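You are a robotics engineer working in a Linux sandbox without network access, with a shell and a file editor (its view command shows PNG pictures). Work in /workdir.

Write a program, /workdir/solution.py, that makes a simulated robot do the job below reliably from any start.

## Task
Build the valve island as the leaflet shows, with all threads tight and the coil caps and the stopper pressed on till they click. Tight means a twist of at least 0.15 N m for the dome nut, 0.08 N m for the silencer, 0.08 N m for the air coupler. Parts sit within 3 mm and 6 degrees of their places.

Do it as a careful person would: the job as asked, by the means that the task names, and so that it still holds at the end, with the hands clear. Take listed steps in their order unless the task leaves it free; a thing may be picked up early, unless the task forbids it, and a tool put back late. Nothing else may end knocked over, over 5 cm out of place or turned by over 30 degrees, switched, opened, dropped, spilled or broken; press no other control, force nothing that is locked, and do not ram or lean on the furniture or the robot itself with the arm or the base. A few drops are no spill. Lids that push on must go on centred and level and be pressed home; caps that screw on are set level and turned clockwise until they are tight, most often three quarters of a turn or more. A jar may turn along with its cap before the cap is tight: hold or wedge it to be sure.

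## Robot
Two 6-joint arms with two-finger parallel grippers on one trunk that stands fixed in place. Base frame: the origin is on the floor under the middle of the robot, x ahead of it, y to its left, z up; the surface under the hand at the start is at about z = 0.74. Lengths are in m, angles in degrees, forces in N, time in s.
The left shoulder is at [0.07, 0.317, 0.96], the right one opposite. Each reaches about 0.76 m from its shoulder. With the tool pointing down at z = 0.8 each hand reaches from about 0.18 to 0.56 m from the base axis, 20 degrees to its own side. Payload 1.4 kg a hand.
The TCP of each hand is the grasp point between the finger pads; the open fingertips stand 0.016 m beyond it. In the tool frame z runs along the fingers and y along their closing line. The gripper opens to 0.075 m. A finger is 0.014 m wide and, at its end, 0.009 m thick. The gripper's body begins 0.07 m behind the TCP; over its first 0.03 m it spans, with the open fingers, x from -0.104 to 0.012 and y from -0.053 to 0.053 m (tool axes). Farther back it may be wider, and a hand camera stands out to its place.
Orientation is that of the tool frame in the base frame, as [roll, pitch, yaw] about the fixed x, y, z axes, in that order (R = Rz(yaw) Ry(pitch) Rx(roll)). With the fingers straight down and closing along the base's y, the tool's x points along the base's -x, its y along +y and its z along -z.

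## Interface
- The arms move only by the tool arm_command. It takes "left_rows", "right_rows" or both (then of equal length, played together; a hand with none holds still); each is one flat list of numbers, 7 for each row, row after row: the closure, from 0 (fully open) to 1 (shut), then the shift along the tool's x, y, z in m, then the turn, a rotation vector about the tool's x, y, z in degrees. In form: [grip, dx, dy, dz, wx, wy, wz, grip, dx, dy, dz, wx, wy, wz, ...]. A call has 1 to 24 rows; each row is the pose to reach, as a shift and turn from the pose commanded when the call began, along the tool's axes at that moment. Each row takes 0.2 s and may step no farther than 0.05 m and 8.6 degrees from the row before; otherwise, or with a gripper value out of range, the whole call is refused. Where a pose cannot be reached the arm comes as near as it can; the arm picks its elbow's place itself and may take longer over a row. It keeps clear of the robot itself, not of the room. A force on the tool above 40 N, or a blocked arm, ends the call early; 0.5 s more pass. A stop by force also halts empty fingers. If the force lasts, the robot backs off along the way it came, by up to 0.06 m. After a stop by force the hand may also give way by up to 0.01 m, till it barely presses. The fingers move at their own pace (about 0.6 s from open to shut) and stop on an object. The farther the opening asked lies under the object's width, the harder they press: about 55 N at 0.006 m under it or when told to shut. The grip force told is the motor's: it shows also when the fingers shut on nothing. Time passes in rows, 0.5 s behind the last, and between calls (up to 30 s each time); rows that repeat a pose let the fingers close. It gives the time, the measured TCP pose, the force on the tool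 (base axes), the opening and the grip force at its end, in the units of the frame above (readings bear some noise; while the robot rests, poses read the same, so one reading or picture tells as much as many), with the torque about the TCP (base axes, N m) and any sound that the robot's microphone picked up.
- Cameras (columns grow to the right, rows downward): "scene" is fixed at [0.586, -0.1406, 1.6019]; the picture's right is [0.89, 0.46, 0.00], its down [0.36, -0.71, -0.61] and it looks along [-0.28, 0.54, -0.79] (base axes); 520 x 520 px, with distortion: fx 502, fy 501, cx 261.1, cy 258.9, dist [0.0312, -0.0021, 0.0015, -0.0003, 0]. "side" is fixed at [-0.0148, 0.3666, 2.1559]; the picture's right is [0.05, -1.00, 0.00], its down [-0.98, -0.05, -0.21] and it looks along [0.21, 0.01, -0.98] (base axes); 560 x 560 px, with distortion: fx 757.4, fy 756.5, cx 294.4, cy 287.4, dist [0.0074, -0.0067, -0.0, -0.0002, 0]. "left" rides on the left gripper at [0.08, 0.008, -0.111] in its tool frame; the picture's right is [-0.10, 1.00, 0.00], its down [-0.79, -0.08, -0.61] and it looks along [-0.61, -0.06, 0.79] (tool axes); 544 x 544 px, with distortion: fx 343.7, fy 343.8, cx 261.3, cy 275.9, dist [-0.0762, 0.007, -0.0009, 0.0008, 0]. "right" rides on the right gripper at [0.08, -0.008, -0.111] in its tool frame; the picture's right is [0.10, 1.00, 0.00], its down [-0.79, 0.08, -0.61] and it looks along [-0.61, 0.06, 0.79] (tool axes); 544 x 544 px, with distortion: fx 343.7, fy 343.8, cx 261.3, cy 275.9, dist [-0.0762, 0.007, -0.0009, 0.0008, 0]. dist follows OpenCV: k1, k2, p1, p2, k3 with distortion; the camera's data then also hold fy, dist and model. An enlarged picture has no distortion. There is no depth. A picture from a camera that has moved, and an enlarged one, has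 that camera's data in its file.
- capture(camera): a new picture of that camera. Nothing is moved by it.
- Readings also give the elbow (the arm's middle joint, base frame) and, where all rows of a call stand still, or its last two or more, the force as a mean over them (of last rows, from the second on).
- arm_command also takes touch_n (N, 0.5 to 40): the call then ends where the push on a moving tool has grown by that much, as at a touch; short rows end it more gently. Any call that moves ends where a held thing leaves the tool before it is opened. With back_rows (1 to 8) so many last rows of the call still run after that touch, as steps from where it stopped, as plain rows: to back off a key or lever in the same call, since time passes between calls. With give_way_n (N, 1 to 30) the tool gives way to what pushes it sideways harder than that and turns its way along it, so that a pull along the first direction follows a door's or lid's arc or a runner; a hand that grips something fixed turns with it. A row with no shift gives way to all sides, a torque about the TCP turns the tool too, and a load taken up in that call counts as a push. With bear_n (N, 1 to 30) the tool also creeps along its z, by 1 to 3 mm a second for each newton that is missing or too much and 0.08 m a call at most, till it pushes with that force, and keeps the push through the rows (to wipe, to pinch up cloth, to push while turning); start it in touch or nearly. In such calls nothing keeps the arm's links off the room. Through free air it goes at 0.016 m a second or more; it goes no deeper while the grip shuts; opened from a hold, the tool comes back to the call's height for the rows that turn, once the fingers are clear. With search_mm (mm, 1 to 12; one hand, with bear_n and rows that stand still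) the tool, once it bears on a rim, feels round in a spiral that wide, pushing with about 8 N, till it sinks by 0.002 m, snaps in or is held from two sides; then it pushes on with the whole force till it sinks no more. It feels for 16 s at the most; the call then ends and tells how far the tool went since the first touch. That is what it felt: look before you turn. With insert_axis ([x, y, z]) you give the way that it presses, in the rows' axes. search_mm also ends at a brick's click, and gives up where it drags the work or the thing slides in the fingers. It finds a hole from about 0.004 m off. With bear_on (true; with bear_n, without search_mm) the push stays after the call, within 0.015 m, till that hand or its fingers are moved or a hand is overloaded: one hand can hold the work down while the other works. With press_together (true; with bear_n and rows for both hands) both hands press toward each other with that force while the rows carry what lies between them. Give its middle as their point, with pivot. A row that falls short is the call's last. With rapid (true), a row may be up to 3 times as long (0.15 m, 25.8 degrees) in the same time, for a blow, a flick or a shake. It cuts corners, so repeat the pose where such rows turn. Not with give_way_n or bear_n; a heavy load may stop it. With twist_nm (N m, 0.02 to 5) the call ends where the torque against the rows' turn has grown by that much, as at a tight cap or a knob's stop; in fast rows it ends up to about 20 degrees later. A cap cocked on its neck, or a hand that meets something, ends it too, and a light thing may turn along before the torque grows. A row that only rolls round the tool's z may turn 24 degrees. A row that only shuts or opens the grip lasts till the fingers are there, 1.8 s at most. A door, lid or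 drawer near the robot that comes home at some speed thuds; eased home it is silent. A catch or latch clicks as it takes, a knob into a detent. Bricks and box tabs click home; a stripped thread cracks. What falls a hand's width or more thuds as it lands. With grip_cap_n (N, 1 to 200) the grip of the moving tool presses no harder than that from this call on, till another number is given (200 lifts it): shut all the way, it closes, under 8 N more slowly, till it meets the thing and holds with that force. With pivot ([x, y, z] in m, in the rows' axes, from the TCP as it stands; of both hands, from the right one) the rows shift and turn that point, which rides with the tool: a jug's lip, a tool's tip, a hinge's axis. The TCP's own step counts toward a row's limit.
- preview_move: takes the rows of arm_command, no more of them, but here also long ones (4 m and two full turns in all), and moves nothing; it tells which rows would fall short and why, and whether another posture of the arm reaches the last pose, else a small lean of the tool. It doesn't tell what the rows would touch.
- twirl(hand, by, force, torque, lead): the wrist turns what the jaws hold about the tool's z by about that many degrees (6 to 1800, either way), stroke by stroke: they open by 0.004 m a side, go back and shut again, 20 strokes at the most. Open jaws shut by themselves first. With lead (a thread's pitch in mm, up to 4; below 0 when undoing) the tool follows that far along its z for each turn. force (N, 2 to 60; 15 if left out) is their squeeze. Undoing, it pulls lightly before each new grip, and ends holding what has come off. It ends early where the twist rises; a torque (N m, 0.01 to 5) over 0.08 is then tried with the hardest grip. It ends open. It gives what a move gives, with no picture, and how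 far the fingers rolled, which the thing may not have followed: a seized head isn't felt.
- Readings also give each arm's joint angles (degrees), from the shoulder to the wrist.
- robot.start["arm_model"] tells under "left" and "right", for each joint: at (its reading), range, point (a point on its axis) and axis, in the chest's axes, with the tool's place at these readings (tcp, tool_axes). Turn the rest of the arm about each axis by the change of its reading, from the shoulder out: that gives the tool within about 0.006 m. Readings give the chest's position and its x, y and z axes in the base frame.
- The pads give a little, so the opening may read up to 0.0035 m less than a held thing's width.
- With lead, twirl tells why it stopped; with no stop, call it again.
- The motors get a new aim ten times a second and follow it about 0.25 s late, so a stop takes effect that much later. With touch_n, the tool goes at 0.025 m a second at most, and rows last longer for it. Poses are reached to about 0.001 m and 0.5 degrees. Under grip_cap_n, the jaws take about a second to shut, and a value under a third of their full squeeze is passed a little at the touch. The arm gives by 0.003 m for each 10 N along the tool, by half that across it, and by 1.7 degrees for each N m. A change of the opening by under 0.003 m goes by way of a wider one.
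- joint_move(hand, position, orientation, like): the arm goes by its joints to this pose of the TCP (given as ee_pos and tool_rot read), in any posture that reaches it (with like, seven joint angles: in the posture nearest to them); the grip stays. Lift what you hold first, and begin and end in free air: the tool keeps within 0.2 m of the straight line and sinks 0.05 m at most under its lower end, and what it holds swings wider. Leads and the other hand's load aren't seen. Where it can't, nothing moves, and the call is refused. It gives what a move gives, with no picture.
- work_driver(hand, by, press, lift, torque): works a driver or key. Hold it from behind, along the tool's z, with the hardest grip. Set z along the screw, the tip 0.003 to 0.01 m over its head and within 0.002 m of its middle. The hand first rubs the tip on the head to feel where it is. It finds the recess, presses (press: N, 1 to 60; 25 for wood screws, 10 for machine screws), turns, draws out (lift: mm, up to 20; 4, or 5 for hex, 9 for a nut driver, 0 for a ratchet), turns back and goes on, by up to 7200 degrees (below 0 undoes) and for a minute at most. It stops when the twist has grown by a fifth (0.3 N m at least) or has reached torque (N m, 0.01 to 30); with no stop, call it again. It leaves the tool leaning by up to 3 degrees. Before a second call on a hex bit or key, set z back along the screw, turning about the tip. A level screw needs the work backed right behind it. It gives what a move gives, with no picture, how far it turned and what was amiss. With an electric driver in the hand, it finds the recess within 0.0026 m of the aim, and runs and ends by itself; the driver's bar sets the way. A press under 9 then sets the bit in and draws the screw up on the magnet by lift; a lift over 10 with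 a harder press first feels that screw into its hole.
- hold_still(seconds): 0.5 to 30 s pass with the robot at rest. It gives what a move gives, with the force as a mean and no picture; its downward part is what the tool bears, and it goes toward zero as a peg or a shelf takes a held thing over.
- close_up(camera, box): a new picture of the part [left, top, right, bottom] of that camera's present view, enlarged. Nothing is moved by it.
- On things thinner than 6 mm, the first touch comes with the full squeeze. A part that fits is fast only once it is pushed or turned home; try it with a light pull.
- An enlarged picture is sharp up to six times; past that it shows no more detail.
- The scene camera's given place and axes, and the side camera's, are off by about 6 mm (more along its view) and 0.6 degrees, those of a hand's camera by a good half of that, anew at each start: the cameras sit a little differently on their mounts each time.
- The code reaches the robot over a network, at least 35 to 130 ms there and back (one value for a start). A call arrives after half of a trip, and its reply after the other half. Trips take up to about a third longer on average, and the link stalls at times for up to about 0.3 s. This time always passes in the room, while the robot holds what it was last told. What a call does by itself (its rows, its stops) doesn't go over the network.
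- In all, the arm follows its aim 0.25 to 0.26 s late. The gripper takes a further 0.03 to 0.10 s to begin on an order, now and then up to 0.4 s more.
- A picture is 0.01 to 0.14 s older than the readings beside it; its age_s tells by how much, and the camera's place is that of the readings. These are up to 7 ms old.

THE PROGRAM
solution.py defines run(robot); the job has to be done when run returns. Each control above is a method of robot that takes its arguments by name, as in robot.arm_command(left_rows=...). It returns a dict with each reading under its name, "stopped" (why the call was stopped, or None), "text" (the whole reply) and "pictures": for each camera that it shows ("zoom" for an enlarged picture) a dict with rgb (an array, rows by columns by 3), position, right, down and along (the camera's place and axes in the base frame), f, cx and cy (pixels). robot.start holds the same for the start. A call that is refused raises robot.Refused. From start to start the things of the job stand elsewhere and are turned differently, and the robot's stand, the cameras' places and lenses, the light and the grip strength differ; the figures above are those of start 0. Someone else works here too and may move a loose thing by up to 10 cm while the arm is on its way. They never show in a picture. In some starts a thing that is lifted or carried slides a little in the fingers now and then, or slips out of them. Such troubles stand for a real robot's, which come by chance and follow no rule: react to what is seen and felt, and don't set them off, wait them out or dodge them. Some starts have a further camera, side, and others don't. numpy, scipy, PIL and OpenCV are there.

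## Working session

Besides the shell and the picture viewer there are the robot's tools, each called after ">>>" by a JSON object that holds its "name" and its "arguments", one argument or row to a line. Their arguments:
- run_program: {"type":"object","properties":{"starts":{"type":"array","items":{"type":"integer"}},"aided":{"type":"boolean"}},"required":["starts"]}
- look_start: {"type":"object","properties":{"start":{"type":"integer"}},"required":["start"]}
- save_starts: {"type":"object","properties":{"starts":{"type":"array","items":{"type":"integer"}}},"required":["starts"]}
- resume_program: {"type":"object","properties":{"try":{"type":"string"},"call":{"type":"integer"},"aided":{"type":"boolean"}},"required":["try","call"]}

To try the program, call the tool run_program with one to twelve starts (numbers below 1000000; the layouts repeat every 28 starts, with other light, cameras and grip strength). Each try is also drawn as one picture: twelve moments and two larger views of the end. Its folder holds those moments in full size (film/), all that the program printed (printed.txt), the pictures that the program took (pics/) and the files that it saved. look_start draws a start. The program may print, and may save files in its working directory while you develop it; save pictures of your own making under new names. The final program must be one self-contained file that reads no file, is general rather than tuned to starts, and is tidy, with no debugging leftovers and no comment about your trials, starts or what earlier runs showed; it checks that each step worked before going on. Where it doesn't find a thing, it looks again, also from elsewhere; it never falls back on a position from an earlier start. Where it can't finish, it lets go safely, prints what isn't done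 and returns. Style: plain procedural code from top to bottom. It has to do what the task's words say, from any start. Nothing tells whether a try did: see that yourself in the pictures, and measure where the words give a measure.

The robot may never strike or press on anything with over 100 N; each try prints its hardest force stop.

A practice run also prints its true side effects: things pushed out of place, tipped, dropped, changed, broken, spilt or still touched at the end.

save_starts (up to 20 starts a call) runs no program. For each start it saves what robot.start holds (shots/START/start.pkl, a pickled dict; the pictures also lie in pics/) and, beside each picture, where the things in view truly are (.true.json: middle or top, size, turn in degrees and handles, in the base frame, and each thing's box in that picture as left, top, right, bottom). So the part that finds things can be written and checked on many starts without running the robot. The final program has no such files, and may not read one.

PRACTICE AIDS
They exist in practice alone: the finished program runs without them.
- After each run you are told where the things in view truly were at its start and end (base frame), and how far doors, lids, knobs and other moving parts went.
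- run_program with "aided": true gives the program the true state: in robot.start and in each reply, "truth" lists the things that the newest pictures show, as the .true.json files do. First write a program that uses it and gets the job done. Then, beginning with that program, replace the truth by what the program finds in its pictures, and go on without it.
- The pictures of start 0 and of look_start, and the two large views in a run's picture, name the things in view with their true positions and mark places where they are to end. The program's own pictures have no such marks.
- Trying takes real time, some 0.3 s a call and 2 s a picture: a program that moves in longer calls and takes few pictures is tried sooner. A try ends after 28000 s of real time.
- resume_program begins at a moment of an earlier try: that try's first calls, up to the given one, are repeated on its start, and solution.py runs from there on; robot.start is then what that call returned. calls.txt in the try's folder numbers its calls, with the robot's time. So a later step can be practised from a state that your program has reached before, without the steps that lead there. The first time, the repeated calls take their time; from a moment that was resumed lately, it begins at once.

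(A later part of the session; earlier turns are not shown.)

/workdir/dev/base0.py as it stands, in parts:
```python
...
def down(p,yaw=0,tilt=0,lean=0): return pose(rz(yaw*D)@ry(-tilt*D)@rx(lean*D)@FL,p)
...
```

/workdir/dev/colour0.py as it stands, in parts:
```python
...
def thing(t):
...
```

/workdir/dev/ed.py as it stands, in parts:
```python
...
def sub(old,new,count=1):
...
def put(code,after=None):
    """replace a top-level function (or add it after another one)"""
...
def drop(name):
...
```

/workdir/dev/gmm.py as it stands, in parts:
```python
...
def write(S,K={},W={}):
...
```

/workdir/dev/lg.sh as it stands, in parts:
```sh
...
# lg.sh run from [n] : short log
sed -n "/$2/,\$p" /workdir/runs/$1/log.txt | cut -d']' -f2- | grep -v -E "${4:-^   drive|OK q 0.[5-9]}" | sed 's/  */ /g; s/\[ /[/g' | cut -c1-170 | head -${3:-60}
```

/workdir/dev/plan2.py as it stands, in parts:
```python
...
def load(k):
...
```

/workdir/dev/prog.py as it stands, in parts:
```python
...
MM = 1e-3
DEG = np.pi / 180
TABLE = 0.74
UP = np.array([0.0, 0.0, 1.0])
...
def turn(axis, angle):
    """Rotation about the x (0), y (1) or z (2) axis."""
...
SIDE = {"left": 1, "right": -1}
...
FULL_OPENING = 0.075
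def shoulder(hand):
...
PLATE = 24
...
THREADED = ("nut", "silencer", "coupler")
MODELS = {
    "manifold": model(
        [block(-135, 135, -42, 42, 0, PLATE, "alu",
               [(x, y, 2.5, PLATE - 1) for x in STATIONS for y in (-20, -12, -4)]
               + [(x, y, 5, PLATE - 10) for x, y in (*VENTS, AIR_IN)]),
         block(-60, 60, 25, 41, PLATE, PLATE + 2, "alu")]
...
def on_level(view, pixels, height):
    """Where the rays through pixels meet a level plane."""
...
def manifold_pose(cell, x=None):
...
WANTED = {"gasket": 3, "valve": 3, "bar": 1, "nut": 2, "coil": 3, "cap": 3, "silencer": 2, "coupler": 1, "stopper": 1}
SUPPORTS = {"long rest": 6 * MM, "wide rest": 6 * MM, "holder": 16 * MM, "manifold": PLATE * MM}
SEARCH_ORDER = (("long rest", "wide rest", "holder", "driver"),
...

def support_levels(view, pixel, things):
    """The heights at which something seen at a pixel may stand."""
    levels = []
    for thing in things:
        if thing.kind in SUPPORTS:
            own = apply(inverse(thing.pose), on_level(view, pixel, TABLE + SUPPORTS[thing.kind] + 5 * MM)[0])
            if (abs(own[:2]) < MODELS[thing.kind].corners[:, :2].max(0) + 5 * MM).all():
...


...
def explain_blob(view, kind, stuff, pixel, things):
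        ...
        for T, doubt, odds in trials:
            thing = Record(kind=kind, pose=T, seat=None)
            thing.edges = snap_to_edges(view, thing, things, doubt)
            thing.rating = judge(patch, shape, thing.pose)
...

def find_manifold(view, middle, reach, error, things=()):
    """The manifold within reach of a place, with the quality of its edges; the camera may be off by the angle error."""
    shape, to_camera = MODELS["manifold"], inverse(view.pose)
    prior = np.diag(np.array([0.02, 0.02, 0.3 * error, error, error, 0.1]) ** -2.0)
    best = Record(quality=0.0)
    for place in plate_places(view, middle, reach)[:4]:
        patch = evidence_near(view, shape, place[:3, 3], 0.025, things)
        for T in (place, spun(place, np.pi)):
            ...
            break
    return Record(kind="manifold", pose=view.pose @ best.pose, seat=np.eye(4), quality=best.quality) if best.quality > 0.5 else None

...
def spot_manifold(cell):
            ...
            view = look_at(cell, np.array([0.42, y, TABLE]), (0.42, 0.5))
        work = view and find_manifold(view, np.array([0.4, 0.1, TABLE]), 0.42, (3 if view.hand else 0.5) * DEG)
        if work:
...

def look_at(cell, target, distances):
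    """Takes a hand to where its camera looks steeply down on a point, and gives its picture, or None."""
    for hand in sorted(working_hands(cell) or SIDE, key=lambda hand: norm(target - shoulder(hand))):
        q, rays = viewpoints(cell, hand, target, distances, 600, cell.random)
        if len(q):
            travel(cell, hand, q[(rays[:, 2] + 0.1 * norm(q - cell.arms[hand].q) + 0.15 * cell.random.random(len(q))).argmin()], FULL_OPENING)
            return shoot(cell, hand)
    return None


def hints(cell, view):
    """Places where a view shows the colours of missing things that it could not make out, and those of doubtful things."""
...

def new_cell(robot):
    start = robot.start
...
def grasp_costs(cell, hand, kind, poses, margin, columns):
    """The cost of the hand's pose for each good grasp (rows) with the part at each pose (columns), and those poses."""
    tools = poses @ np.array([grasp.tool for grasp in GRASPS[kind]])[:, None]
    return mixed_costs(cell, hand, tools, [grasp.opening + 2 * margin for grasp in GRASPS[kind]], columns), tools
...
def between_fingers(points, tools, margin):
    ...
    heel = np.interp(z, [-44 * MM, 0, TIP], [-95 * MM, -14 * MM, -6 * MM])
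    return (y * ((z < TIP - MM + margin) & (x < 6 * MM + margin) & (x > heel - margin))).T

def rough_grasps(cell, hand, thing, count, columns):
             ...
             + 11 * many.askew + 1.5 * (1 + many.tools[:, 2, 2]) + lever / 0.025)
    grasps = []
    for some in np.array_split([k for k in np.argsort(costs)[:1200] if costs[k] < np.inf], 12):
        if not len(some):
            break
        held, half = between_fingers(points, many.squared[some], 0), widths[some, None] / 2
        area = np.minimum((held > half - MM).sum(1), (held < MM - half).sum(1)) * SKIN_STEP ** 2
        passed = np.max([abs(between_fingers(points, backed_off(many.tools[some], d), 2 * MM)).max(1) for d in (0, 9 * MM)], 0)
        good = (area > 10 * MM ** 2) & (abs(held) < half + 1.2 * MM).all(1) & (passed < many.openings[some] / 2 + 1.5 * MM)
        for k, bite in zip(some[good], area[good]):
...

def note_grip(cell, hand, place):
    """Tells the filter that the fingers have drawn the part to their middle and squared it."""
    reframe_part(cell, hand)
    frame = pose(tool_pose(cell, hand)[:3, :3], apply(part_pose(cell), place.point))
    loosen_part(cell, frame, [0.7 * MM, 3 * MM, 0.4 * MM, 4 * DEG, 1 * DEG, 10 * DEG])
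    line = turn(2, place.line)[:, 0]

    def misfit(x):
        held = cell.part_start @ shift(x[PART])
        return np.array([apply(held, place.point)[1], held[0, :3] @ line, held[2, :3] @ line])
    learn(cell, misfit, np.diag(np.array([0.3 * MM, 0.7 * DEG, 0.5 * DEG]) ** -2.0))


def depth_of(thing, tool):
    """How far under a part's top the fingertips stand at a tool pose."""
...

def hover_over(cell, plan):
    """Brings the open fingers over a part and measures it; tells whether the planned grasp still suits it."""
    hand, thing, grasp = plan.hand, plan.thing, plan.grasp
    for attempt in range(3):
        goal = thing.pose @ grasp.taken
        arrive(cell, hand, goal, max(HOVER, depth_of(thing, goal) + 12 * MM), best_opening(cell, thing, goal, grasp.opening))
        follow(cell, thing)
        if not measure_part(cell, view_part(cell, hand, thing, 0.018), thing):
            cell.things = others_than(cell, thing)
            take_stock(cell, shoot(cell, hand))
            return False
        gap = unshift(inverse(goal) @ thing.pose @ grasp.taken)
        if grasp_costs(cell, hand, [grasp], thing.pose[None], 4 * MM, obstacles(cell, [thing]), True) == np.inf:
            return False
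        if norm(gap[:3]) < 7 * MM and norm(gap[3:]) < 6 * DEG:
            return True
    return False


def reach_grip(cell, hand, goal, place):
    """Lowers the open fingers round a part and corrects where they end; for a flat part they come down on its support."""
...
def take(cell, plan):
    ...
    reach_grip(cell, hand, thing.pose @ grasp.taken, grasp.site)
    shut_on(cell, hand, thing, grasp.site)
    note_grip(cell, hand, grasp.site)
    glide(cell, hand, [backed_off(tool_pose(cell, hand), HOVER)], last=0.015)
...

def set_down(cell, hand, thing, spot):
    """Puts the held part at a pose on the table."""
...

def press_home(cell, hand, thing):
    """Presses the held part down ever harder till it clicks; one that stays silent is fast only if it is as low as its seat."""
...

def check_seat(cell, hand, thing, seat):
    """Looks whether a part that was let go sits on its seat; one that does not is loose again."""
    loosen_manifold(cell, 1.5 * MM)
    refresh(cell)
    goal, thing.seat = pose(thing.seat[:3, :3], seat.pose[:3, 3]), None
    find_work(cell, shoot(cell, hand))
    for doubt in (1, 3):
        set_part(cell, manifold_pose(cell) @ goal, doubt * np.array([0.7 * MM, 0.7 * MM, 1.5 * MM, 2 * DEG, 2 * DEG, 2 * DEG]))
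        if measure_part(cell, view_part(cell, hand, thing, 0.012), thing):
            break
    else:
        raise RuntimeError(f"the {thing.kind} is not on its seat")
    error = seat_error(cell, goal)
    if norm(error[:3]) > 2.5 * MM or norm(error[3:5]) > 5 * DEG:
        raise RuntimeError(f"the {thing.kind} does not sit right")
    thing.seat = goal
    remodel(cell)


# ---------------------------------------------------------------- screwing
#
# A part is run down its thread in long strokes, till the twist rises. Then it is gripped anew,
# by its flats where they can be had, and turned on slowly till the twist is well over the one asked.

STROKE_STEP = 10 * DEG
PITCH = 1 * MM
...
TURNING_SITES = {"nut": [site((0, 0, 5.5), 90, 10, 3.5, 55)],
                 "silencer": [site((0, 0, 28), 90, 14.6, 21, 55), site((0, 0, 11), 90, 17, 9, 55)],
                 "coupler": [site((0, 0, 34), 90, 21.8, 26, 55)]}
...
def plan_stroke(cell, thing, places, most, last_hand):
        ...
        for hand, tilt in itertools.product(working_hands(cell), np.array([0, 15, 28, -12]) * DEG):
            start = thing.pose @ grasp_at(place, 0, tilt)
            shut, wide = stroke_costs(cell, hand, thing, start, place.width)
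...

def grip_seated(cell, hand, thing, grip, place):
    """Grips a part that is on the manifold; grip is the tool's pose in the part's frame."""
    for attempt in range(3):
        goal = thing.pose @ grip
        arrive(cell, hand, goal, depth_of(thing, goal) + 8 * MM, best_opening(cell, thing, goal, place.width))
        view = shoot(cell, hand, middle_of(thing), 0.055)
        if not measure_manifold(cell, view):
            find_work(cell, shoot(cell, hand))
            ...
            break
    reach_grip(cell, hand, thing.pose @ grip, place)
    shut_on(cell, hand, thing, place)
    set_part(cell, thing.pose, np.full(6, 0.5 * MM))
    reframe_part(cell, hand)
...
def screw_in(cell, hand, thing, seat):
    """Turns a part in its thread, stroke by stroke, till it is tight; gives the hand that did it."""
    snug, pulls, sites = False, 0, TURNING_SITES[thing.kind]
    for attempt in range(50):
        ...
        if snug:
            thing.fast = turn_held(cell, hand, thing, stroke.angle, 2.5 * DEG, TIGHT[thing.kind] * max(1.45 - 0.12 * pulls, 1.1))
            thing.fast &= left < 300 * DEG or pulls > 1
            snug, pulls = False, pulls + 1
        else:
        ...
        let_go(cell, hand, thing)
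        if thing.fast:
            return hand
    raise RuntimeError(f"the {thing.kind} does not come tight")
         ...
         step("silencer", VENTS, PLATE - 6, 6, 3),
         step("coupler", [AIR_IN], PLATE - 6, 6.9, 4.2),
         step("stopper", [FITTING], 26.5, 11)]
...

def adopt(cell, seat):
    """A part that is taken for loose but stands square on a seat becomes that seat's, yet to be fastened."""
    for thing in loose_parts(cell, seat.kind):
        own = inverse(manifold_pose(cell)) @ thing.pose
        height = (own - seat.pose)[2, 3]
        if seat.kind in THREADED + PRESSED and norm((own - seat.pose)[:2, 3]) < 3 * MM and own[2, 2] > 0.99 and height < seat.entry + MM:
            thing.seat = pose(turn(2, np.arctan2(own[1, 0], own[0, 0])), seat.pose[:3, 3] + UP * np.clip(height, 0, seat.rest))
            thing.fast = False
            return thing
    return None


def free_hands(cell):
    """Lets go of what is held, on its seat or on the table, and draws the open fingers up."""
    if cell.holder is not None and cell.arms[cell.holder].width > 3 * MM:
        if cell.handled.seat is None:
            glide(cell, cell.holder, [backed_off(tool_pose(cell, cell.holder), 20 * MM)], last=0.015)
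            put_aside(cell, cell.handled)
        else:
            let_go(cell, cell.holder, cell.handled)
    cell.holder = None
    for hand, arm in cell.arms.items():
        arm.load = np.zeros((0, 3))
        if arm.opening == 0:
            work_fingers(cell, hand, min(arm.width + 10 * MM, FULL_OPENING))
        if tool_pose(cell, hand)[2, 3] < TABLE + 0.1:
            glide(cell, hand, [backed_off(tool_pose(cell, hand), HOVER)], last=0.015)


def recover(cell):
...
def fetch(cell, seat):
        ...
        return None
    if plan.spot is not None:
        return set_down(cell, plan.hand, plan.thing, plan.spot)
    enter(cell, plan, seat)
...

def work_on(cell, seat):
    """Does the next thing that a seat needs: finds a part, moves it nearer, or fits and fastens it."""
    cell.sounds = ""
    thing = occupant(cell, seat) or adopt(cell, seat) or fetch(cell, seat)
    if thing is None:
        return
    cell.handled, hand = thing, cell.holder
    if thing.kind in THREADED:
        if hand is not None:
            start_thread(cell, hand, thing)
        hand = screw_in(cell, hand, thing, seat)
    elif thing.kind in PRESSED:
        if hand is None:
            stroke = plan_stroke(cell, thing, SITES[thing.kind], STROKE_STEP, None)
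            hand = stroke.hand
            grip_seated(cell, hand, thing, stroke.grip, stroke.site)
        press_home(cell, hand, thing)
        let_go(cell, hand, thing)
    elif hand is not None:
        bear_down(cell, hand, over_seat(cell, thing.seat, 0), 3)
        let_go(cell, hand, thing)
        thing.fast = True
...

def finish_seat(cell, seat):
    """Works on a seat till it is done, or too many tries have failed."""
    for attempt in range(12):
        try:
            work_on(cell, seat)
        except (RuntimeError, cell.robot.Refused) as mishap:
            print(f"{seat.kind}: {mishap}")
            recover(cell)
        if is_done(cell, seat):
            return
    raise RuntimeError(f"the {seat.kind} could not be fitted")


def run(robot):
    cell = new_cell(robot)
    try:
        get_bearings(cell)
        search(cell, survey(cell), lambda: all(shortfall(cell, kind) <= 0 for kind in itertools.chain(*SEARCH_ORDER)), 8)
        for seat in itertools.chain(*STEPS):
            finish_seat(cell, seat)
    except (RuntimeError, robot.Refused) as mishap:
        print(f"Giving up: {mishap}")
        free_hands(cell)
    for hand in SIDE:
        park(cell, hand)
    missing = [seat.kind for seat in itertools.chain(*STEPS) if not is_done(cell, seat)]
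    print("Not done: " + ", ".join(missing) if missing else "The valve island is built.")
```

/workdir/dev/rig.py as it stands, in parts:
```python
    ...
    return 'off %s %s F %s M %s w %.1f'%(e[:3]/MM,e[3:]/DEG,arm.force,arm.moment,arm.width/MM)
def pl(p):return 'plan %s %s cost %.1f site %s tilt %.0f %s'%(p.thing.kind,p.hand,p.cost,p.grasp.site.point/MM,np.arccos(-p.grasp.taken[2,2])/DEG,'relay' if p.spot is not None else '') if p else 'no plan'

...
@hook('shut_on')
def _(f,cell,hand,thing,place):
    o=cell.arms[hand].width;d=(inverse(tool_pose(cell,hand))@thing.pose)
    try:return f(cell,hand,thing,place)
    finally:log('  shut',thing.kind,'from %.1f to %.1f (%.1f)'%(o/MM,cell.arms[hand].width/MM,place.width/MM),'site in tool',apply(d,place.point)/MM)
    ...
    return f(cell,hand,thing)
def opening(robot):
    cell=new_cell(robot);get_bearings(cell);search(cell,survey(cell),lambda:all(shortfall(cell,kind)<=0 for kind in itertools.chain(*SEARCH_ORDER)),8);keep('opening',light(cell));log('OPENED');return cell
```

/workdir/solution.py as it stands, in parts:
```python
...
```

```bash
cd /workdir; cat > dev/diag.py <<'E'
from plan2 import *
def diag(cell,thing,seat):
    s='';cols=obstacles(cell,[thing]);s+=' up%s'%thing.pose[2,:3];skin=SKINS[thing.kind]
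    for hand in SIDE:
        many=strew_grasps(cell.random,thing,40000);T=many.tools
        q,ab=joints_for(cell,hand,T),joints_for(cell,hand,backed_off(T,HOVER));room=np.minimum(room_in_joints(q),room_in_joints(ab))
        ok=np.flatnonzero((room>0)&(q[:,0]*SIDE[hand]>-80*DEG));s+='\n   %s reach %d'%(hand,len(ok))
        if not len(ok):continue
        balls=hand_balls(np.median(many.openings[ok])+8*MM);tab=table_gaps(T[ok],balls);t2=above_table(T[ok],balls[balls[:,2]<-.015]);s+=' table %d (max %.1f)'%((tab>-1.5*MM).sum(),t2.max()/MM);ok=ok[tab>-1.5*MM][:3000]
        if not len(ok):continue
        c=clearance(cols,T[ok],balls);s+=' clear %d (max %.1f)'%((c>-1.5*MM).sum(),c.max()/MM);ok=ok[c>-1.5*MM][:500]
        if not len(ok):continue
        g=np.minimum(gap_to_itself(hand,q[ok]),gap_to_itself(hand,ab[ok]));s+=' self %d (max %.1f)'%((g>-3*MM).sum(),g.max()/MM);ok=ok[g>-3*MM]
        if not len(ok):continue
        pts=apply(thing.pose,skin.points);held,half=between_fingers(pts,many.squared[ok],0),skin.widths[many.k][ok,None]/2
        area=np.minimum((held>half-MM).sum(1),(held<MM-half).sum(1))*4;passed=np.max([abs(between_fingers(pts,backed_off(T[ok],d),2*MM)).max(1) for d in(0,9*MM)],0)
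        a,b,c=area>10,(abs(held)<half+1.2*MM).all(1),passed<many.openings[ok]/2+1.5*MM;s+=' area %d wide %d pass %d all %d'%(a.sum(),b.sum(),c.sum(),(a&b&c).sum())
        gs=rough_grasps(cell,hand,thing,40000,cols);s+=' grasps '+str([round(g.promise) for g in gs])
    return s
def one(k):
    cell=load(k);s='';M=cell.things[0].pose
    for seat in itertools.chain(*STEPS):
            c=loose_parts(cell,seat.kind)
            if not c:cell.things.append(Record(kind=seat.kind,pose=M@seat.pose,seat=seat.pose));continue
            p=plan_move(cell,c,seat)
            if p is None or p.cost>30:t=c[0] if p is None else p.thing;s+='%d %s--(%.3f,%.3f)'%(k,seat.kind,*t.pose[:2,3])+diag(cell,t,seat)+'\n'
            else:t=p.thing
            t.seat=seat.pose;t.pose=M@seat.pose
    return s
if __name__=='__main__':
    from multiprocessing import Pool
    for r in Pool(2).imap(one,[int(a) for a in sys.argv[1:]]):print(r,flush=True,end='')
E
time OMP_NUM_THREADS=1 python dev/diag.py 0 1 14 21
```

```text
0 nut--(0.165,0.327) up[-0.  0.  1.]
   left reach 13998 table 8901 (max 43.7) clear 0 (max -4.7)
   right reach 1794 table 596 (max 32.7) clear 0 (max -8.8)
1 gasket--(0.686,0.210) up[-0. -0.  1.]
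   left reach 4590 table 2431 (max 32.0) clear 2158 (max 30.0) self 500 (max 1000.0) area 0 wide 500 pass 486 all 0 grasps [12]
   right reach 0
1 coupler--(0.546,0.007) up[ 0.  1. -0.]
   left reach 10086 table 6131 (max 46.2) clear 48 (max 3.5) self 48 (max 1000.0) area 40 wide 38 pass 30 all 21 grasps [31, 32, 32, 32, 32, 32]
   right reach 10320 table 5495 (max 44.8) clear 15 (max 4.2) self 15 (max 1000.0) area 13 wide 12 pass 11 all 7 grasps [33, 34, 34, 34, 36, 36]
14 nut--(0.729,-0.003) up[0. 0. 1.]
   left reach 418 table 0 (max -12.5)
   right reach 351 table 1 (max 7.3) clear 0 (max -9.8)
21 gasket--(0.618,-0.016) up[-0.  0.  1.]
   left reach 2938 table 1116 (max 26.6) clear 523 (max 30.0) self 500 (max 1000.0) area 0 wide 500 pass 472 all 0 grasps []
   right reach 4798 table 2220 (max 31.0) clear 987 (max 30.0) self 500 (max 1000.0) area 0 wide 500 pass 479 all 0 grasps []
real	0m47.811s
user	1m10.947s
sys	0m0.372s
```

```bash
cd /workdir; cat > dev/e.py <<'E'
from ed import *
sub('''((z < TIP - MM + margin)''','''((z < TIP - 0.3 * MM + margin)''')
sub('''        good = (area > 10 * MM ** 2) & (abs''','''        area *= 4 if thing.kind == "gasket" else 1
        good = (area > 10 * MM ** 2) & (abs''')
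sub('''    grasps = []
    for some in np.array_split([k for k in np.argsort(costs)[:1200] if costs[k] < np.inf], 12):
        if not len(some):
            break
''','''    order, grasps = np.argsort(costs)[:min(np.isfinite(costs).sum(), 1200)], []
    for some in [order[first:first + 100] for first in range(0, len(order), 100)]:
''')
# ---- handling
put('''
def note_grip(cell, hand, place):
    """Tells the filter that the fingers have drawn the part to their middle and, if its width says so, squared it."""
    reframe_part(cell, hand)
    askew = np.arccos(min(abs(held_pose(cell)[1, :3] @ place.axis), 1))
    frame = pose(tool_pose(cell, hand)[:3, :3], apply(part_pose(cell), place.point))
    loosen_part(cell, frame, [0.7 * MM + 5 * MM * askew, 3 * MM, 0.4 * MM + 5 * MM * askew, 4 * DEG + askew / 2, DEG + askew / 4, 10 * DEG + askew / 2])
    doubt = 0.6 * DEG + askew * (0.4 if cell.arms[hand].width > place.width + MM else 0.05)

    def misfit(x):
        held = cell.part_start @ shift(x[PART])
        return np.array([apply(held, place.point)[1], held[0, :3] @ place.axis, held[2, :3] @ place.axis])
    learn(cell, misfit, np.diag(np.array([0.3 * MM, doubt, doubt]) ** -2.0))
''')
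put('''
def hover_over(cell, plan):
    """Brings the open fingers over a part and measures it; tells whether the planned grasp still suits it."""
    hand, thing, grasp = plan.hand, plan.thing, plan.grasp
    for attempt in range(3):
        goal = thing.pose @ grasp.tool
        arrive(cell, hand, goal, max(HOVER, depth_of(thing, goal) + 12 * MM), best_opening(cell, thing, goal, grasp.opening))
        follow(cell, thing)
        if not measure_part(cell, view_part(cell, hand, thing, 0.018), thing):
            cell.things = others_than(cell, thing)
            take_stock(cell, shoot(cell, hand))
            return False
        gap = unshift(inverse(goal) @ thing.pose @ grasp.tool)
        cost = pose_costs(cell, hand, (thing.pose @ grasp.tool)[None], grasp.opening + 6 * MM, obstacles(cell, [thing]))
        if cost == np.inf and norm(gap[:3]) > 2 * MM:
            return False
        if norm(gap[:3]) < 7 * MM and norm(gap[3:]) < 6 * DEG:
            return True
    return False
''')
put('''
def shut_on(cell, hand, thing, place, widest=0.0):
    """Grips a part, and checks its width."""
    work_fingers(cell, hand, 0, place.force)
    if not place.width - 2.8 * MM < cell.arms[hand].width < max(place.width, widest) + 4.5 * MM:
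        raise RuntimeError(f"the fingers missed the {thing.kind}")
''')
sub('grasp.taken','grasp.tool',0)
sub('''    shut_on(cell, hand, thing, grasp.site)
''','''    shut_on(cell, hand, thing, grasp.site, grasp.opening)
''')
drop('set_down')
put('''
def put_aside(cell, thing, seat=None):
    """Sets the held part down on a free spot, upright if its grip allows, and handy for a seat if one is given."""
    hand, columns = cell.holder, obstacles(cell, [thing])
    spots = free_spots(cell, columns)
    onward = np.zeros(12 * len(spots)) if seat is None else onward_costs(cell, seat, spots, columns)
    release = plan_release(cell, hand, thing, inverse(held_pose(cell)), cell.arms[hand].width, spots, onward, columns)
    if release.cost == np.inf:
        release.pose = release.rest = moved(thing.pose, UP * (TABLE - apply(thing.pose, MODELS[thing.kind].corners)[:, 2].min() + 5 * MM))
    for attempt in range(2):
        arrive(cell, hand, release.pose @ inverse(held_pose(cell)), 20 * MM, without=[thing])
        before = held_pose(cell)
        loosen_grip(cell, 0.3 * MM)
        find_in_hand(cell, view_part(cell, hand, thing, 0.008), thing)
        if norm(unshift(inverse(before) @ held_pose(cell))[3:]) < 5 * DEG:
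            break
    close_in(cell, hand, release.pose @ inverse(held_pose(cell)), -2 * MM, False)
    let_go(cell, hand, thing)
    thing.pose = moved(release.rest, (thing.pose - release.pose)[:3, 3] * [1, 1, 0])
''')
sub('''    if plan.spot is not None:
        return set_down(cell, plan.hand, plan.thing, plan.spot)''','''    if plan.seat is None:
        return put_aside(cell, plan.thing, seat)''')
sub('grasp_at(place, 0, tilt)','grasp_at(place, 1, tilt)')
sub('site((0, 0, 28), 90, 14.6, 21, 55)','site((0, 0, 28), 90, 14, 21, 55)')
sub('step("coupler", [AIR_IN], PLATE - 6, 6.9, 4.2)','step("coupler", [AIR_IN], PLATE - 6, 6.2, 3)')
E
cd dev; python e.py; cd ..; sed -i 's/area>10,/area>(10 if thing.kind!="gasket" else 2),/' dev/diag.py; time OMP_NUM_THREADS=1 python dev/plan2.py
```

```text
0 3 relays 10s nut--(0.16,0.33)
1 9 relays 15s coupler>L36(t33 a0)L
2 5 relays 23s gasket--(0.16,0.34)
3 7 relays 11s
4 9 relays 14s
5 5 relays 9s
6 7 relays 16s stopper>L47(t57 a30)L
7 5 relays 9s
8 5 relays 10s
9 8 relays 8s
10 6 relays 14s cap>R17(t39 a23)
11 4 relays 9s
12 5 relays 9s
13 9 relays 14s
14 2 relays 3s nut--(0.73,-0.00)
15 3 relays 3s
16 4 relays 6s
17 4 relays 6s gasketL12
18 8 relays 21s silencer>L35(t13 a0)L
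19 3 relays 5s bar>R19(t51 a22)
20 2 relays 5s
21 5 relays 15s gasketR11
22 4 relays 6s
23 5 relays 7s
24 3 relays 4s
25 4 relays 4s gasketL10
26 5 relays 18s stopper--(0.73,0.00)
27 5 relays 8s
real	2m25.262s
user	4m39.620s
sys	0m0.631s
```

```bash
cd /workdir; cat > dev/e.py <<'E'
from ed import *
sub('''SUPPORTS = {"long rest": 6 * MM, "wide rest": 6 * MM, "holder": 16 * MM, "manifold": PLATE * MM}''','''SUPPORTS = ("long rest", "wide rest", "holder")''')
put('''
def support_levels(view, pixel, things):
    """The heights at which something seen at a pixel may stand."""
    columns = [c for t in things if t.kind in SUPPORTS or t.seat is not None for c in columns_of(t) if c[4:6].min() > 7.5 * MM]
    return [TABLE] + sorted({round(c[7], 4) for c in columns if gap_to(c[None], on_level(view, pixel, c[7] + 5 * MM))[0] < 6 * MM})
''')
sub('''def find_manifold(view, middle, reach, error, things=()):
    """The manifold within reach of a place, with the quality of its edges; the camera may be off by the angle error."""
    shape, to_camera = MODELS["manifold"], inverse(view.pose)
''','''def find_manifold(view, shape, middle, reach, error):
    """The manifold within reach of a place, or None; the camera may be off by the angle error."""
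    to_camera = inverse(view.pose)
''')
sub('evidence_near(view, shape, place[:3, 3], 0.025, things)','evidence_near(view, shape, place[:3, 3], 0.025, ())')
sub(''', seat=np.eye(4), quality=best.quality) if''',''', seat=np.eye(4)) if''')
sub('find_manifold(view, np.array([0.4, 0.1, TABLE])','find_manifold(view, cell.work, np.array([0.4, 0.1, TABLE])')
put('''
def look_at(cell, target, distances):
    """Takes a hand to where its camera looks steeply down on a point, and gives its picture, or None."""
    for hand in [cell.holder] if cell.holder else sorted(working_hands(cell) or SIDE, key=lambda hand: norm(target - shoulder(hand))):
        q, rays = viewpoints(cell, hand, target, distances, 600, cell.random)
        if len(q):
            best = (rays[:, 2] + 0.1 * norm(q - cell.arms[hand].q) + 0.15 * cell.random.random(len(q))).argmin()
            travel(cell, hand, q[best], None if cell.holder else FULL_OPENING)
            return shoot(cell, hand)
    return None
''')
put('''
def regain_manifold(cell):
    """Seeks the manifold round the place where it was lost, with the hands' cameras and the scene's in turn."""
    last = manifold_pose(cell)
    for attempt in range(6):
        if attempt % 3 == 2:
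            view = scene_view(cell, table_places(last, (-0.26, 0.26), (-0.18, 0.18)))
        else:
            view = look_at(cell, last[:3, 3], (0.3, 0.4))
        work = view and find_manifold(view, cell.work, last[:3, 3], 0.14, 0.5 * DEG)
        if work:
            set_manifold(cell, work.pose, 6 * MM)
            refresh(cell)
            if not view.hand or measure_manifold(cell, view):
                return
    loosen_manifold(cell, 12 * MM)
    raise RuntimeError("the manifold is not to be found")
''','look_at')
sub('''def new_cell(robot):''','''def take_inventory(cell):
    """Finds all things; the table is sure to reach as far as they are spread."""
    search(cell, survey(cell), lambda: all(shortfall(cell, kind) <= 0 for kind in itertools.chain(*SEARCH_ORDER)), 8)
    corners = [apply(t.pose, MODELS[t.kind].corners)[:, :2] for t in cell.things if t.kind not in ("leaflet", "driver")]
    cell.ground = ConvexHull(np.vstack(corners)).equations


def new_cell(robot):''')
sub('''            thing = Record(kind=kind, pose=T, seat=None)
''','''            thing = Record(kind=kind, pose=T, seat=None, fast=False, presses=0)
''')
put('''
def press_home(cell, hand, goal, forces):
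    """Presses down at a pose ever harder till a click is heard, and eases off."""
    for force in forces:
        if not clicked(cell):
            bear_down(cell, hand, goal, force)
    bear_down(cell, hand, tool_pose(cell, hand), 0)
''')
sub('''def press_home(''','''def clicked(cell):
    """Whether a catch was heard to take, and not to give again."""
    return max(cell.sounds.rfind("snap"), cell.sounds.rfind("click")) > cell.sounds.rfind("pop")


def press_home(''')
put('''
def push_top(cell, thing):
    """Presses on a part that stands on its seat with the shut fingertips; gives the hand that did it."""
    top = MODELS[thing.kind].corners[:, 2].max() / MM
    stroke = plan_stroke(cell, thing, [site((0, 0, top), 0, 0, top)], STROKE_STEP, None)
    hover_seated(cell, stroke.hand, thing, stroke.grip, stroke.site)
    work_fingers(cell, stroke.hand, 0, 30)
    reach_grip(cell, stroke.hand, moved(thing.pose @ stroke.grip, 4 * MM * UP), stroke.site)
    press_home(cell, stroke.hand, thing.pose @ stroke.grip, (7, 12, 18, 25))
    work_fingers(cell, stroke.hand, 0)
    glide(cell, stroke.hand, [backed_off(thing.pose @ stroke.grip, 25 * MM)], last=0.015)
    work_fingers(cell, stroke.hand, 30 * MM)
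    return stroke.hand
''','press_home')
sub('''    work_fingers(cell, stroke.hand, 0)
''','')
put('''
def check_seat(cell, hand, thing, seat):
    """Looks, from elsewhere too, whether a part that was let go sits on its seat; one that does not is loose again."""
    loosen_manifold(cell, 1.5 * MM)
    goal, thing.seat = pose(thing.seat[:3, :3], seat.pose[:3, 3]), None
    doubt = np.array([0.7 * MM, 0.7 * MM, 1.5 * MM, 2 * DEG, 2 * DEG, (8 if thing.kind in THREADED else 2) * DEG])
    for attempt in range(3):
        thing.pose = manifold_pose(cell) @ goal
        view = shoot(cell, hand) if hand and not attempt else look_at(cell, middle_of(thing), (0.16, 0.22))
        if view is None:
            continue
        find_work(cell, view)
        for scale in (1, 3):
            set_part(cell, manifold_pose(cell) @ goal, scale * doubt)
            if measure_part(cell, view_part(cell, view.hand, thing, 0.012), thing):
                centred = learn(cell, lambda x: seat_error(cell, goal, x)[:2], np.eye(2) / (0.6 * MM) ** 2, limit=16) < 16
                error = seat_error(cell, goal)
                if centred and error[2] < 2.2 * MM and norm(error[3:5]) < 5 * DEG:
                    thing.seat = goal
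                    return remodel(cell)
                cell.handled = None
                break
    thing.fast = False
    raise RuntimeError(f"the {thing.kind} does not sit right")
''')
sub('''def grip_seated(cell, hand, thing, grip, place):
    """Grips a part that is on the manifold; grip is the tool's pose in the part's frame."""
''','''def hover_seated(cell, hand, thing, grip, place):
    """Brings the open fingers over a part that is on the manifold; grip is the tool's pose in the part's frame."""
''')
sub('''            break
    reach_grip(cell, hand, thing.pose @ grip, place)
''','''            break


def grip_seated(cell, hand, thing, grip, place):
    hover_seated(cell, hand, thing, grip, place)
    reach_grip(cell, hand, thing.pose @ grip, place)
''')
put('''
def adopt(cell, seat):
    """A part that is taken for loose but stands square on a seat becomes that seat's, yet to be checked."""
    driven = seat.kind in THREADED + PRESSED
    for thing in loose_parts(cell, seat.kind):
        own = inverse(manifold_pose(cell)) @ thing.pose
        offset, yaw = (own - seat.pose)[:3, 3], np.arctan2(own[1, 0], own[0, 0])
        if norm(offset[:2]) < 3 * MM and own[2, 2] > 0.99 and offset[2] < (seat.entry + MM if driven else 2 * MM):
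            if driven or np.cos(yaw * MODELS[seat.kind].symmetry) > 0.98:
                thing.seat = pose(turn(2, yaw if driven else np.round(yaw / np.pi) * np.pi), seat.pose[:3, 3] + UP * np.clip(offset[2], 0, seat.rest))
                return thing
    return None
''')
put('''
def free_hands(cell):
    """Lets go of a part on its seat, draws the hands up, and sets a loose part down."""
    if cell.holder is not None and cell.arms[cell.holder].width < 3 * MM:
        cell.arms[cell.holder].load, cell.holder = np.zeros((0, 3)), None
    if cell.holder is not None and cell.handled.seat is not None:
        let_go(cell, cell.holder, cell.handled)
    for hand, arm in cell.arms.items():
        if arm.opening == 0 and hand != cell.holder:
            work_fingers(cell, hand, min(arm.width + 10 * MM, FULL_OPENING))
        if tool_pose(cell, hand)[2, 3] < TABLE + 0.1:
            glide(cell, hand, [backed_off(tool_pose(cell, hand), HOVER)], last=0.015)
    if cell.P[MANIFOLD, MANIFOLD][0, 0] > (10 * MM) ** 2:
        regain_manifold(cell)
    if cell.holder is not None:
        put_aside(cell, cell.handled)
''')
put('''
def work_on(cell, seat):
    """Does the next thing that a seat needs: finds a part, moves it nearer, or fits and fastens it."""
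    cell.sounds = ""
    thing = occupant(cell, seat) or adopt(cell, seat) or fetch(cell, seat)
    if thing is None:
        return
    cell.handled, hand = thing, cell.holder
    if thing.kind in THREADED:
        if hand is not None:
            start_thread(cell, hand, thing)
        hand = screw_in(cell, hand, thing, seat)
    elif hand is not None:
        press_home(cell, hand, over_seat(cell, thing.seat, 0), (8, 12) if thing.kind in PRESSED else (3,))
        let_go(cell, hand, thing)
    elif thing.kind in PRESSED:
        hand = push_top(cell, thing)
        thing.presses += 1
    thing.fast = thing.kind not in PRESSED or clicked(cell) or thing.presses > 1
    check_seat(cell, hand, thing, seat)
''')
put('''
def finish_seat(cell, seat):
    """Works on a seat till it is done, or too many tries have failed."""
    upset = False
    for attempt in range(16):
        try:
            if upset:
                recover(cell)
            upset = False
            work_on(cell, seat)
        except (RuntimeError, cell.robot.Refused) as mishap:
            print(f"{seat.kind}: {mishap}")
            upset = True
        if is_done(cell, seat):
            return
    raise RuntimeError(f"the {seat.kind} could not be fitted")
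''')
put('''
def withdraw(cell):
    """Frees the hands and folds the arms away, as far as that goes."""
    for attempt in range(3):
        try:
            free_hands(cell)
            for hand in SIDE:
                park(cell, hand)
            return
        except (RuntimeError, cell.robot.Refused) as mishap:
            print(f"withdrawing: {mishap}")
            cell.P[MANIFOLD, MANIFOLD] = np.diag([5 * MM, 5 * MM, 2 * DEG]) ** 2
''','finish_seat')
put('''
def run(robot):
    cell = new_cell(robot)
    try:
        get_bearings(cell)
        take_inventory(cell)
        for seat in itertools.chain(*STEPS):
            finish_seat(cell, seat)
    except (RuntimeError, robot.Refused) as mishap:
        print(f"Giving up: {mishap}")
    withdraw(cell)
    missing = [seat.kind for seat in itertools.chain(*STEPS) if not is_done(cell, seat)]
    print("Not done: " + ", ".join(missing) if missing else "The valve island is built.")
''')
sub('''            thing.fast = turn_held(cell, hand, thing, stroke.angle, 2.5 * DEG, TIGHT[thing.kind] * max(1.45 - 0.12 * pulls, 1.1))
            thing.fast &= left < 300 * DEG or pulls > 1
''','''            tight = turn_held(cell, hand, thing, stroke.angle, 2.5 * DEG, TIGHT[thing.kind] * max(1.45 - 0.12 * pulls, 1.1))
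            tight &= left < 300 * DEG or pulls > 1
''')
sub('''        if thing.fast:
            return hand''','''        if tight:
            return hand''')
sub('''    snug, pulls, sites = False, 0, TURNING''','''    snug, tight, pulls, sites = False, False, 0, TURNING''')
E
cd dev; python e.py; cd ..; python - <<'E'
s=open('/workdir/dev/rig.py').read()
s=s.replace("""def pl(p):return 'plan %s %s cost %.1f site %s tilt %.0f %s'%(p.thing.kind,p.hand,p.cost,p.grasp.site.point/MM,np.arccos(-p.grasp.taken[2,2])/DEG,'relay' if p.spot is not None else '') if p else 'no plan'""",
"""def pl(p):return 'plan %s %s cost %.1f w %.0f tilt %.0f %s'%(p.thing.kind,p.hand,p.cost,p.grasp.site.width/MM,np.arccos(-(p.start@p.grasp.tool)[2,2])/DEG,'relay askew %.0f'%(norm(unshift(inverse(p.grasp.tool)@p.grasp.squared)[3:])/DEG) if p.seat is None else '') if p else 'no plan'""")
s=s.replace("def _(f,cell,hand,thing,place):\n    o=","def _(f,cell,hand,thing,place,*a):\n    o=").replace("try:return f(cell,hand,thing,place)","try:return f(cell,hand,thing,place,*a)")
s=s[:s.index('def opening(robot)')]+'''@hook('plan_release')
def _(f,cell,hand,*a):
    r=f(cell,hand,*a)
    if cell.holder:log('release cost %.1f'%r.cost,*(() if r.cost==np.inf else (np.round(r.pose[:2,3]/MM),'lean %.0f up %.1f'%(np.arccos(min(r.pose[2,2],1))/DEG,r.rest[2,2]))))
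    return r
@hook('recover')
def _(f,cell):
    log('RECOVER')
    try:return f(cell)
    except Exception as e:log('MISHAP',repr(e),'in',[x.name for x in traceback.extract_tb(e.__traceback__) if x.name not in('_','<lambda>')][1:]);raise
@hook('finish_seat')
def _(f,cell,seat):
    keep('ck%02d'%[s is seat for s in itertools.chain(*STEPS)].index(True),dict(cell=light(cell),calls=G.calls));r=f(cell,seat);log('DONE',seat.kind);return r
@hook('take_inventory')
def _(f,cell):
    f(cell);log('OPENED')
def resume(robot,run,n):
    d=pickle.load(open('/workdir/runs/%s/ck%02d.pkl'%(run,n),'rb'));cell=d['cell'];cell.robot=robot;cell.clock=robot.start['clock']-time.process_time();G.calls=d['calls'];remodel(cell);return cell
'''
open('/workdir/dev/rig.py','w').write(s)
E
cat > dev/full.py <<'E'
from rig import *
run=guarded(prog.run)
E
printf "import sys;sys.path.insert(0,'/workdir/dev')\nfrom full import run\n" > solution.py
cat > dev/sm.py <<'E'
# sm.py RUN [-v] : one compact account per start
import sys,glob,re
for d in sorted(glob.glob('/workdir/runs/%s*'%sys.argv[1])):
    try:L=open(d+'/log.txt').read().split('\n')
    except Exception:continue
    s='';seat='';ev=[];t0=0;t=0;strokes=0
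    for l in L:
        m=re.match(r'\[(\d+) (\d+)/(\d+)/(\d+)\] (.*)',l)
        if not m:
            if l.strip():ev.append(l.strip()[:100])
            continue
        c,t,x=int(m[1]),int(m[2]),m[5].strip();last=m
        if x.startswith('WORK'):seat=x.split()[1]
        elif x.startswith('plan') and 'relay' in x:ev.append('r%.0f'%float(x.split()[4]))
        elif x.startswith('no plan'):pass
        elif x.startswith('MISHAP'):ev.append('!%d %s<%s>'%(c,re.sub(r'.*Error\(.|.\) in.*','',x)[:46],','.join(re.findall(r"'(\w+)'",x.split(' in [')[-1])[-3:-1])))
        elif x.startswith('HEARD') and 'snap' not in x:ev.append('%d%s'%(c,x[5:]))
        elif x.startswith('ENTERED') and int(x.split()[3])>1:ev.append('e'+x.split()[3])
        elif x.startswith('STOCK') and seat:ev.append('s')
        elif x.startswith('turned'):strokes+=1;tot=x.split()[3]
        elif x.startswith('DONE') or x.startswith('OPENED'):
            if strokes:ev.append('%dx%s'%(strokes,tot))
            s+=' %s%s'%(seat[:3] or 'open%d'%t,'(%s)'%re.sub(r'( s){3,}',' s..',' '.join(ev)) if ev else '');ev=[];t0=t;strokes=0
    print(d.split('/')[-1],'t=%s/%s/%s'%(last[2],last[3],last[4]),s,('| '+seat+' '+re.sub(r'( s){3,}',' s..',' '.join(ev)))[:700] if ev else '')
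E
cat > dev/t.py <<'E'
from util import *
import ast,builtins
src=open('/workdir/dev/prog.py').read();tree=ast.parse(src)
top=set(dir(prog))|set(dir(builtins));used=set()
for f in [n for n in tree.body if isinstance(n,ast.FunctionDef)]:
    loc={n.id for n in ast.walk(f) if isinstance(n,ast.Name) and isinstance(n.ctx,ast.Store)}|{n.arg for n in ast.walk(f) if isinstance(n,ast.arg)}|{n.name for n in ast.walk(f) if isinstance(n,(ast.FunctionDef,ast.ExceptHandler))}
    ld={n.id for n in ast.walk(f) if isinstance(n,ast.Name) and isinstance(n.ctx,ast.Load)}
    if ld-loc-top:print('undefined',f.name,ld-loc-top)
    un={n for n in loc-ld if n not in(f.name,'_','attempt',None)}
    if un:print('unused local',f.name,un)
ld={n.id for n in ast.walk(tree) if isinstance(n,ast.Name) and isinstance(n.ctx,ast.Load)}
print('unused',[n for n in dir(prog) if n not in ld and not n.startswith('__')],len(src.split('\n')),'lines')
E
cp dev/t.py dev/lint.py; OMP_NUM_THREADS=1 python dev/lint.py; df -h /workdir | tail -1; du -sh runs
```

```text
unused local shoot {'arm'}
unused ['FINE', 'run'] 2756 lines
/dev/vda        252G  4.3G   77G   6% /
2.6G	runs
```

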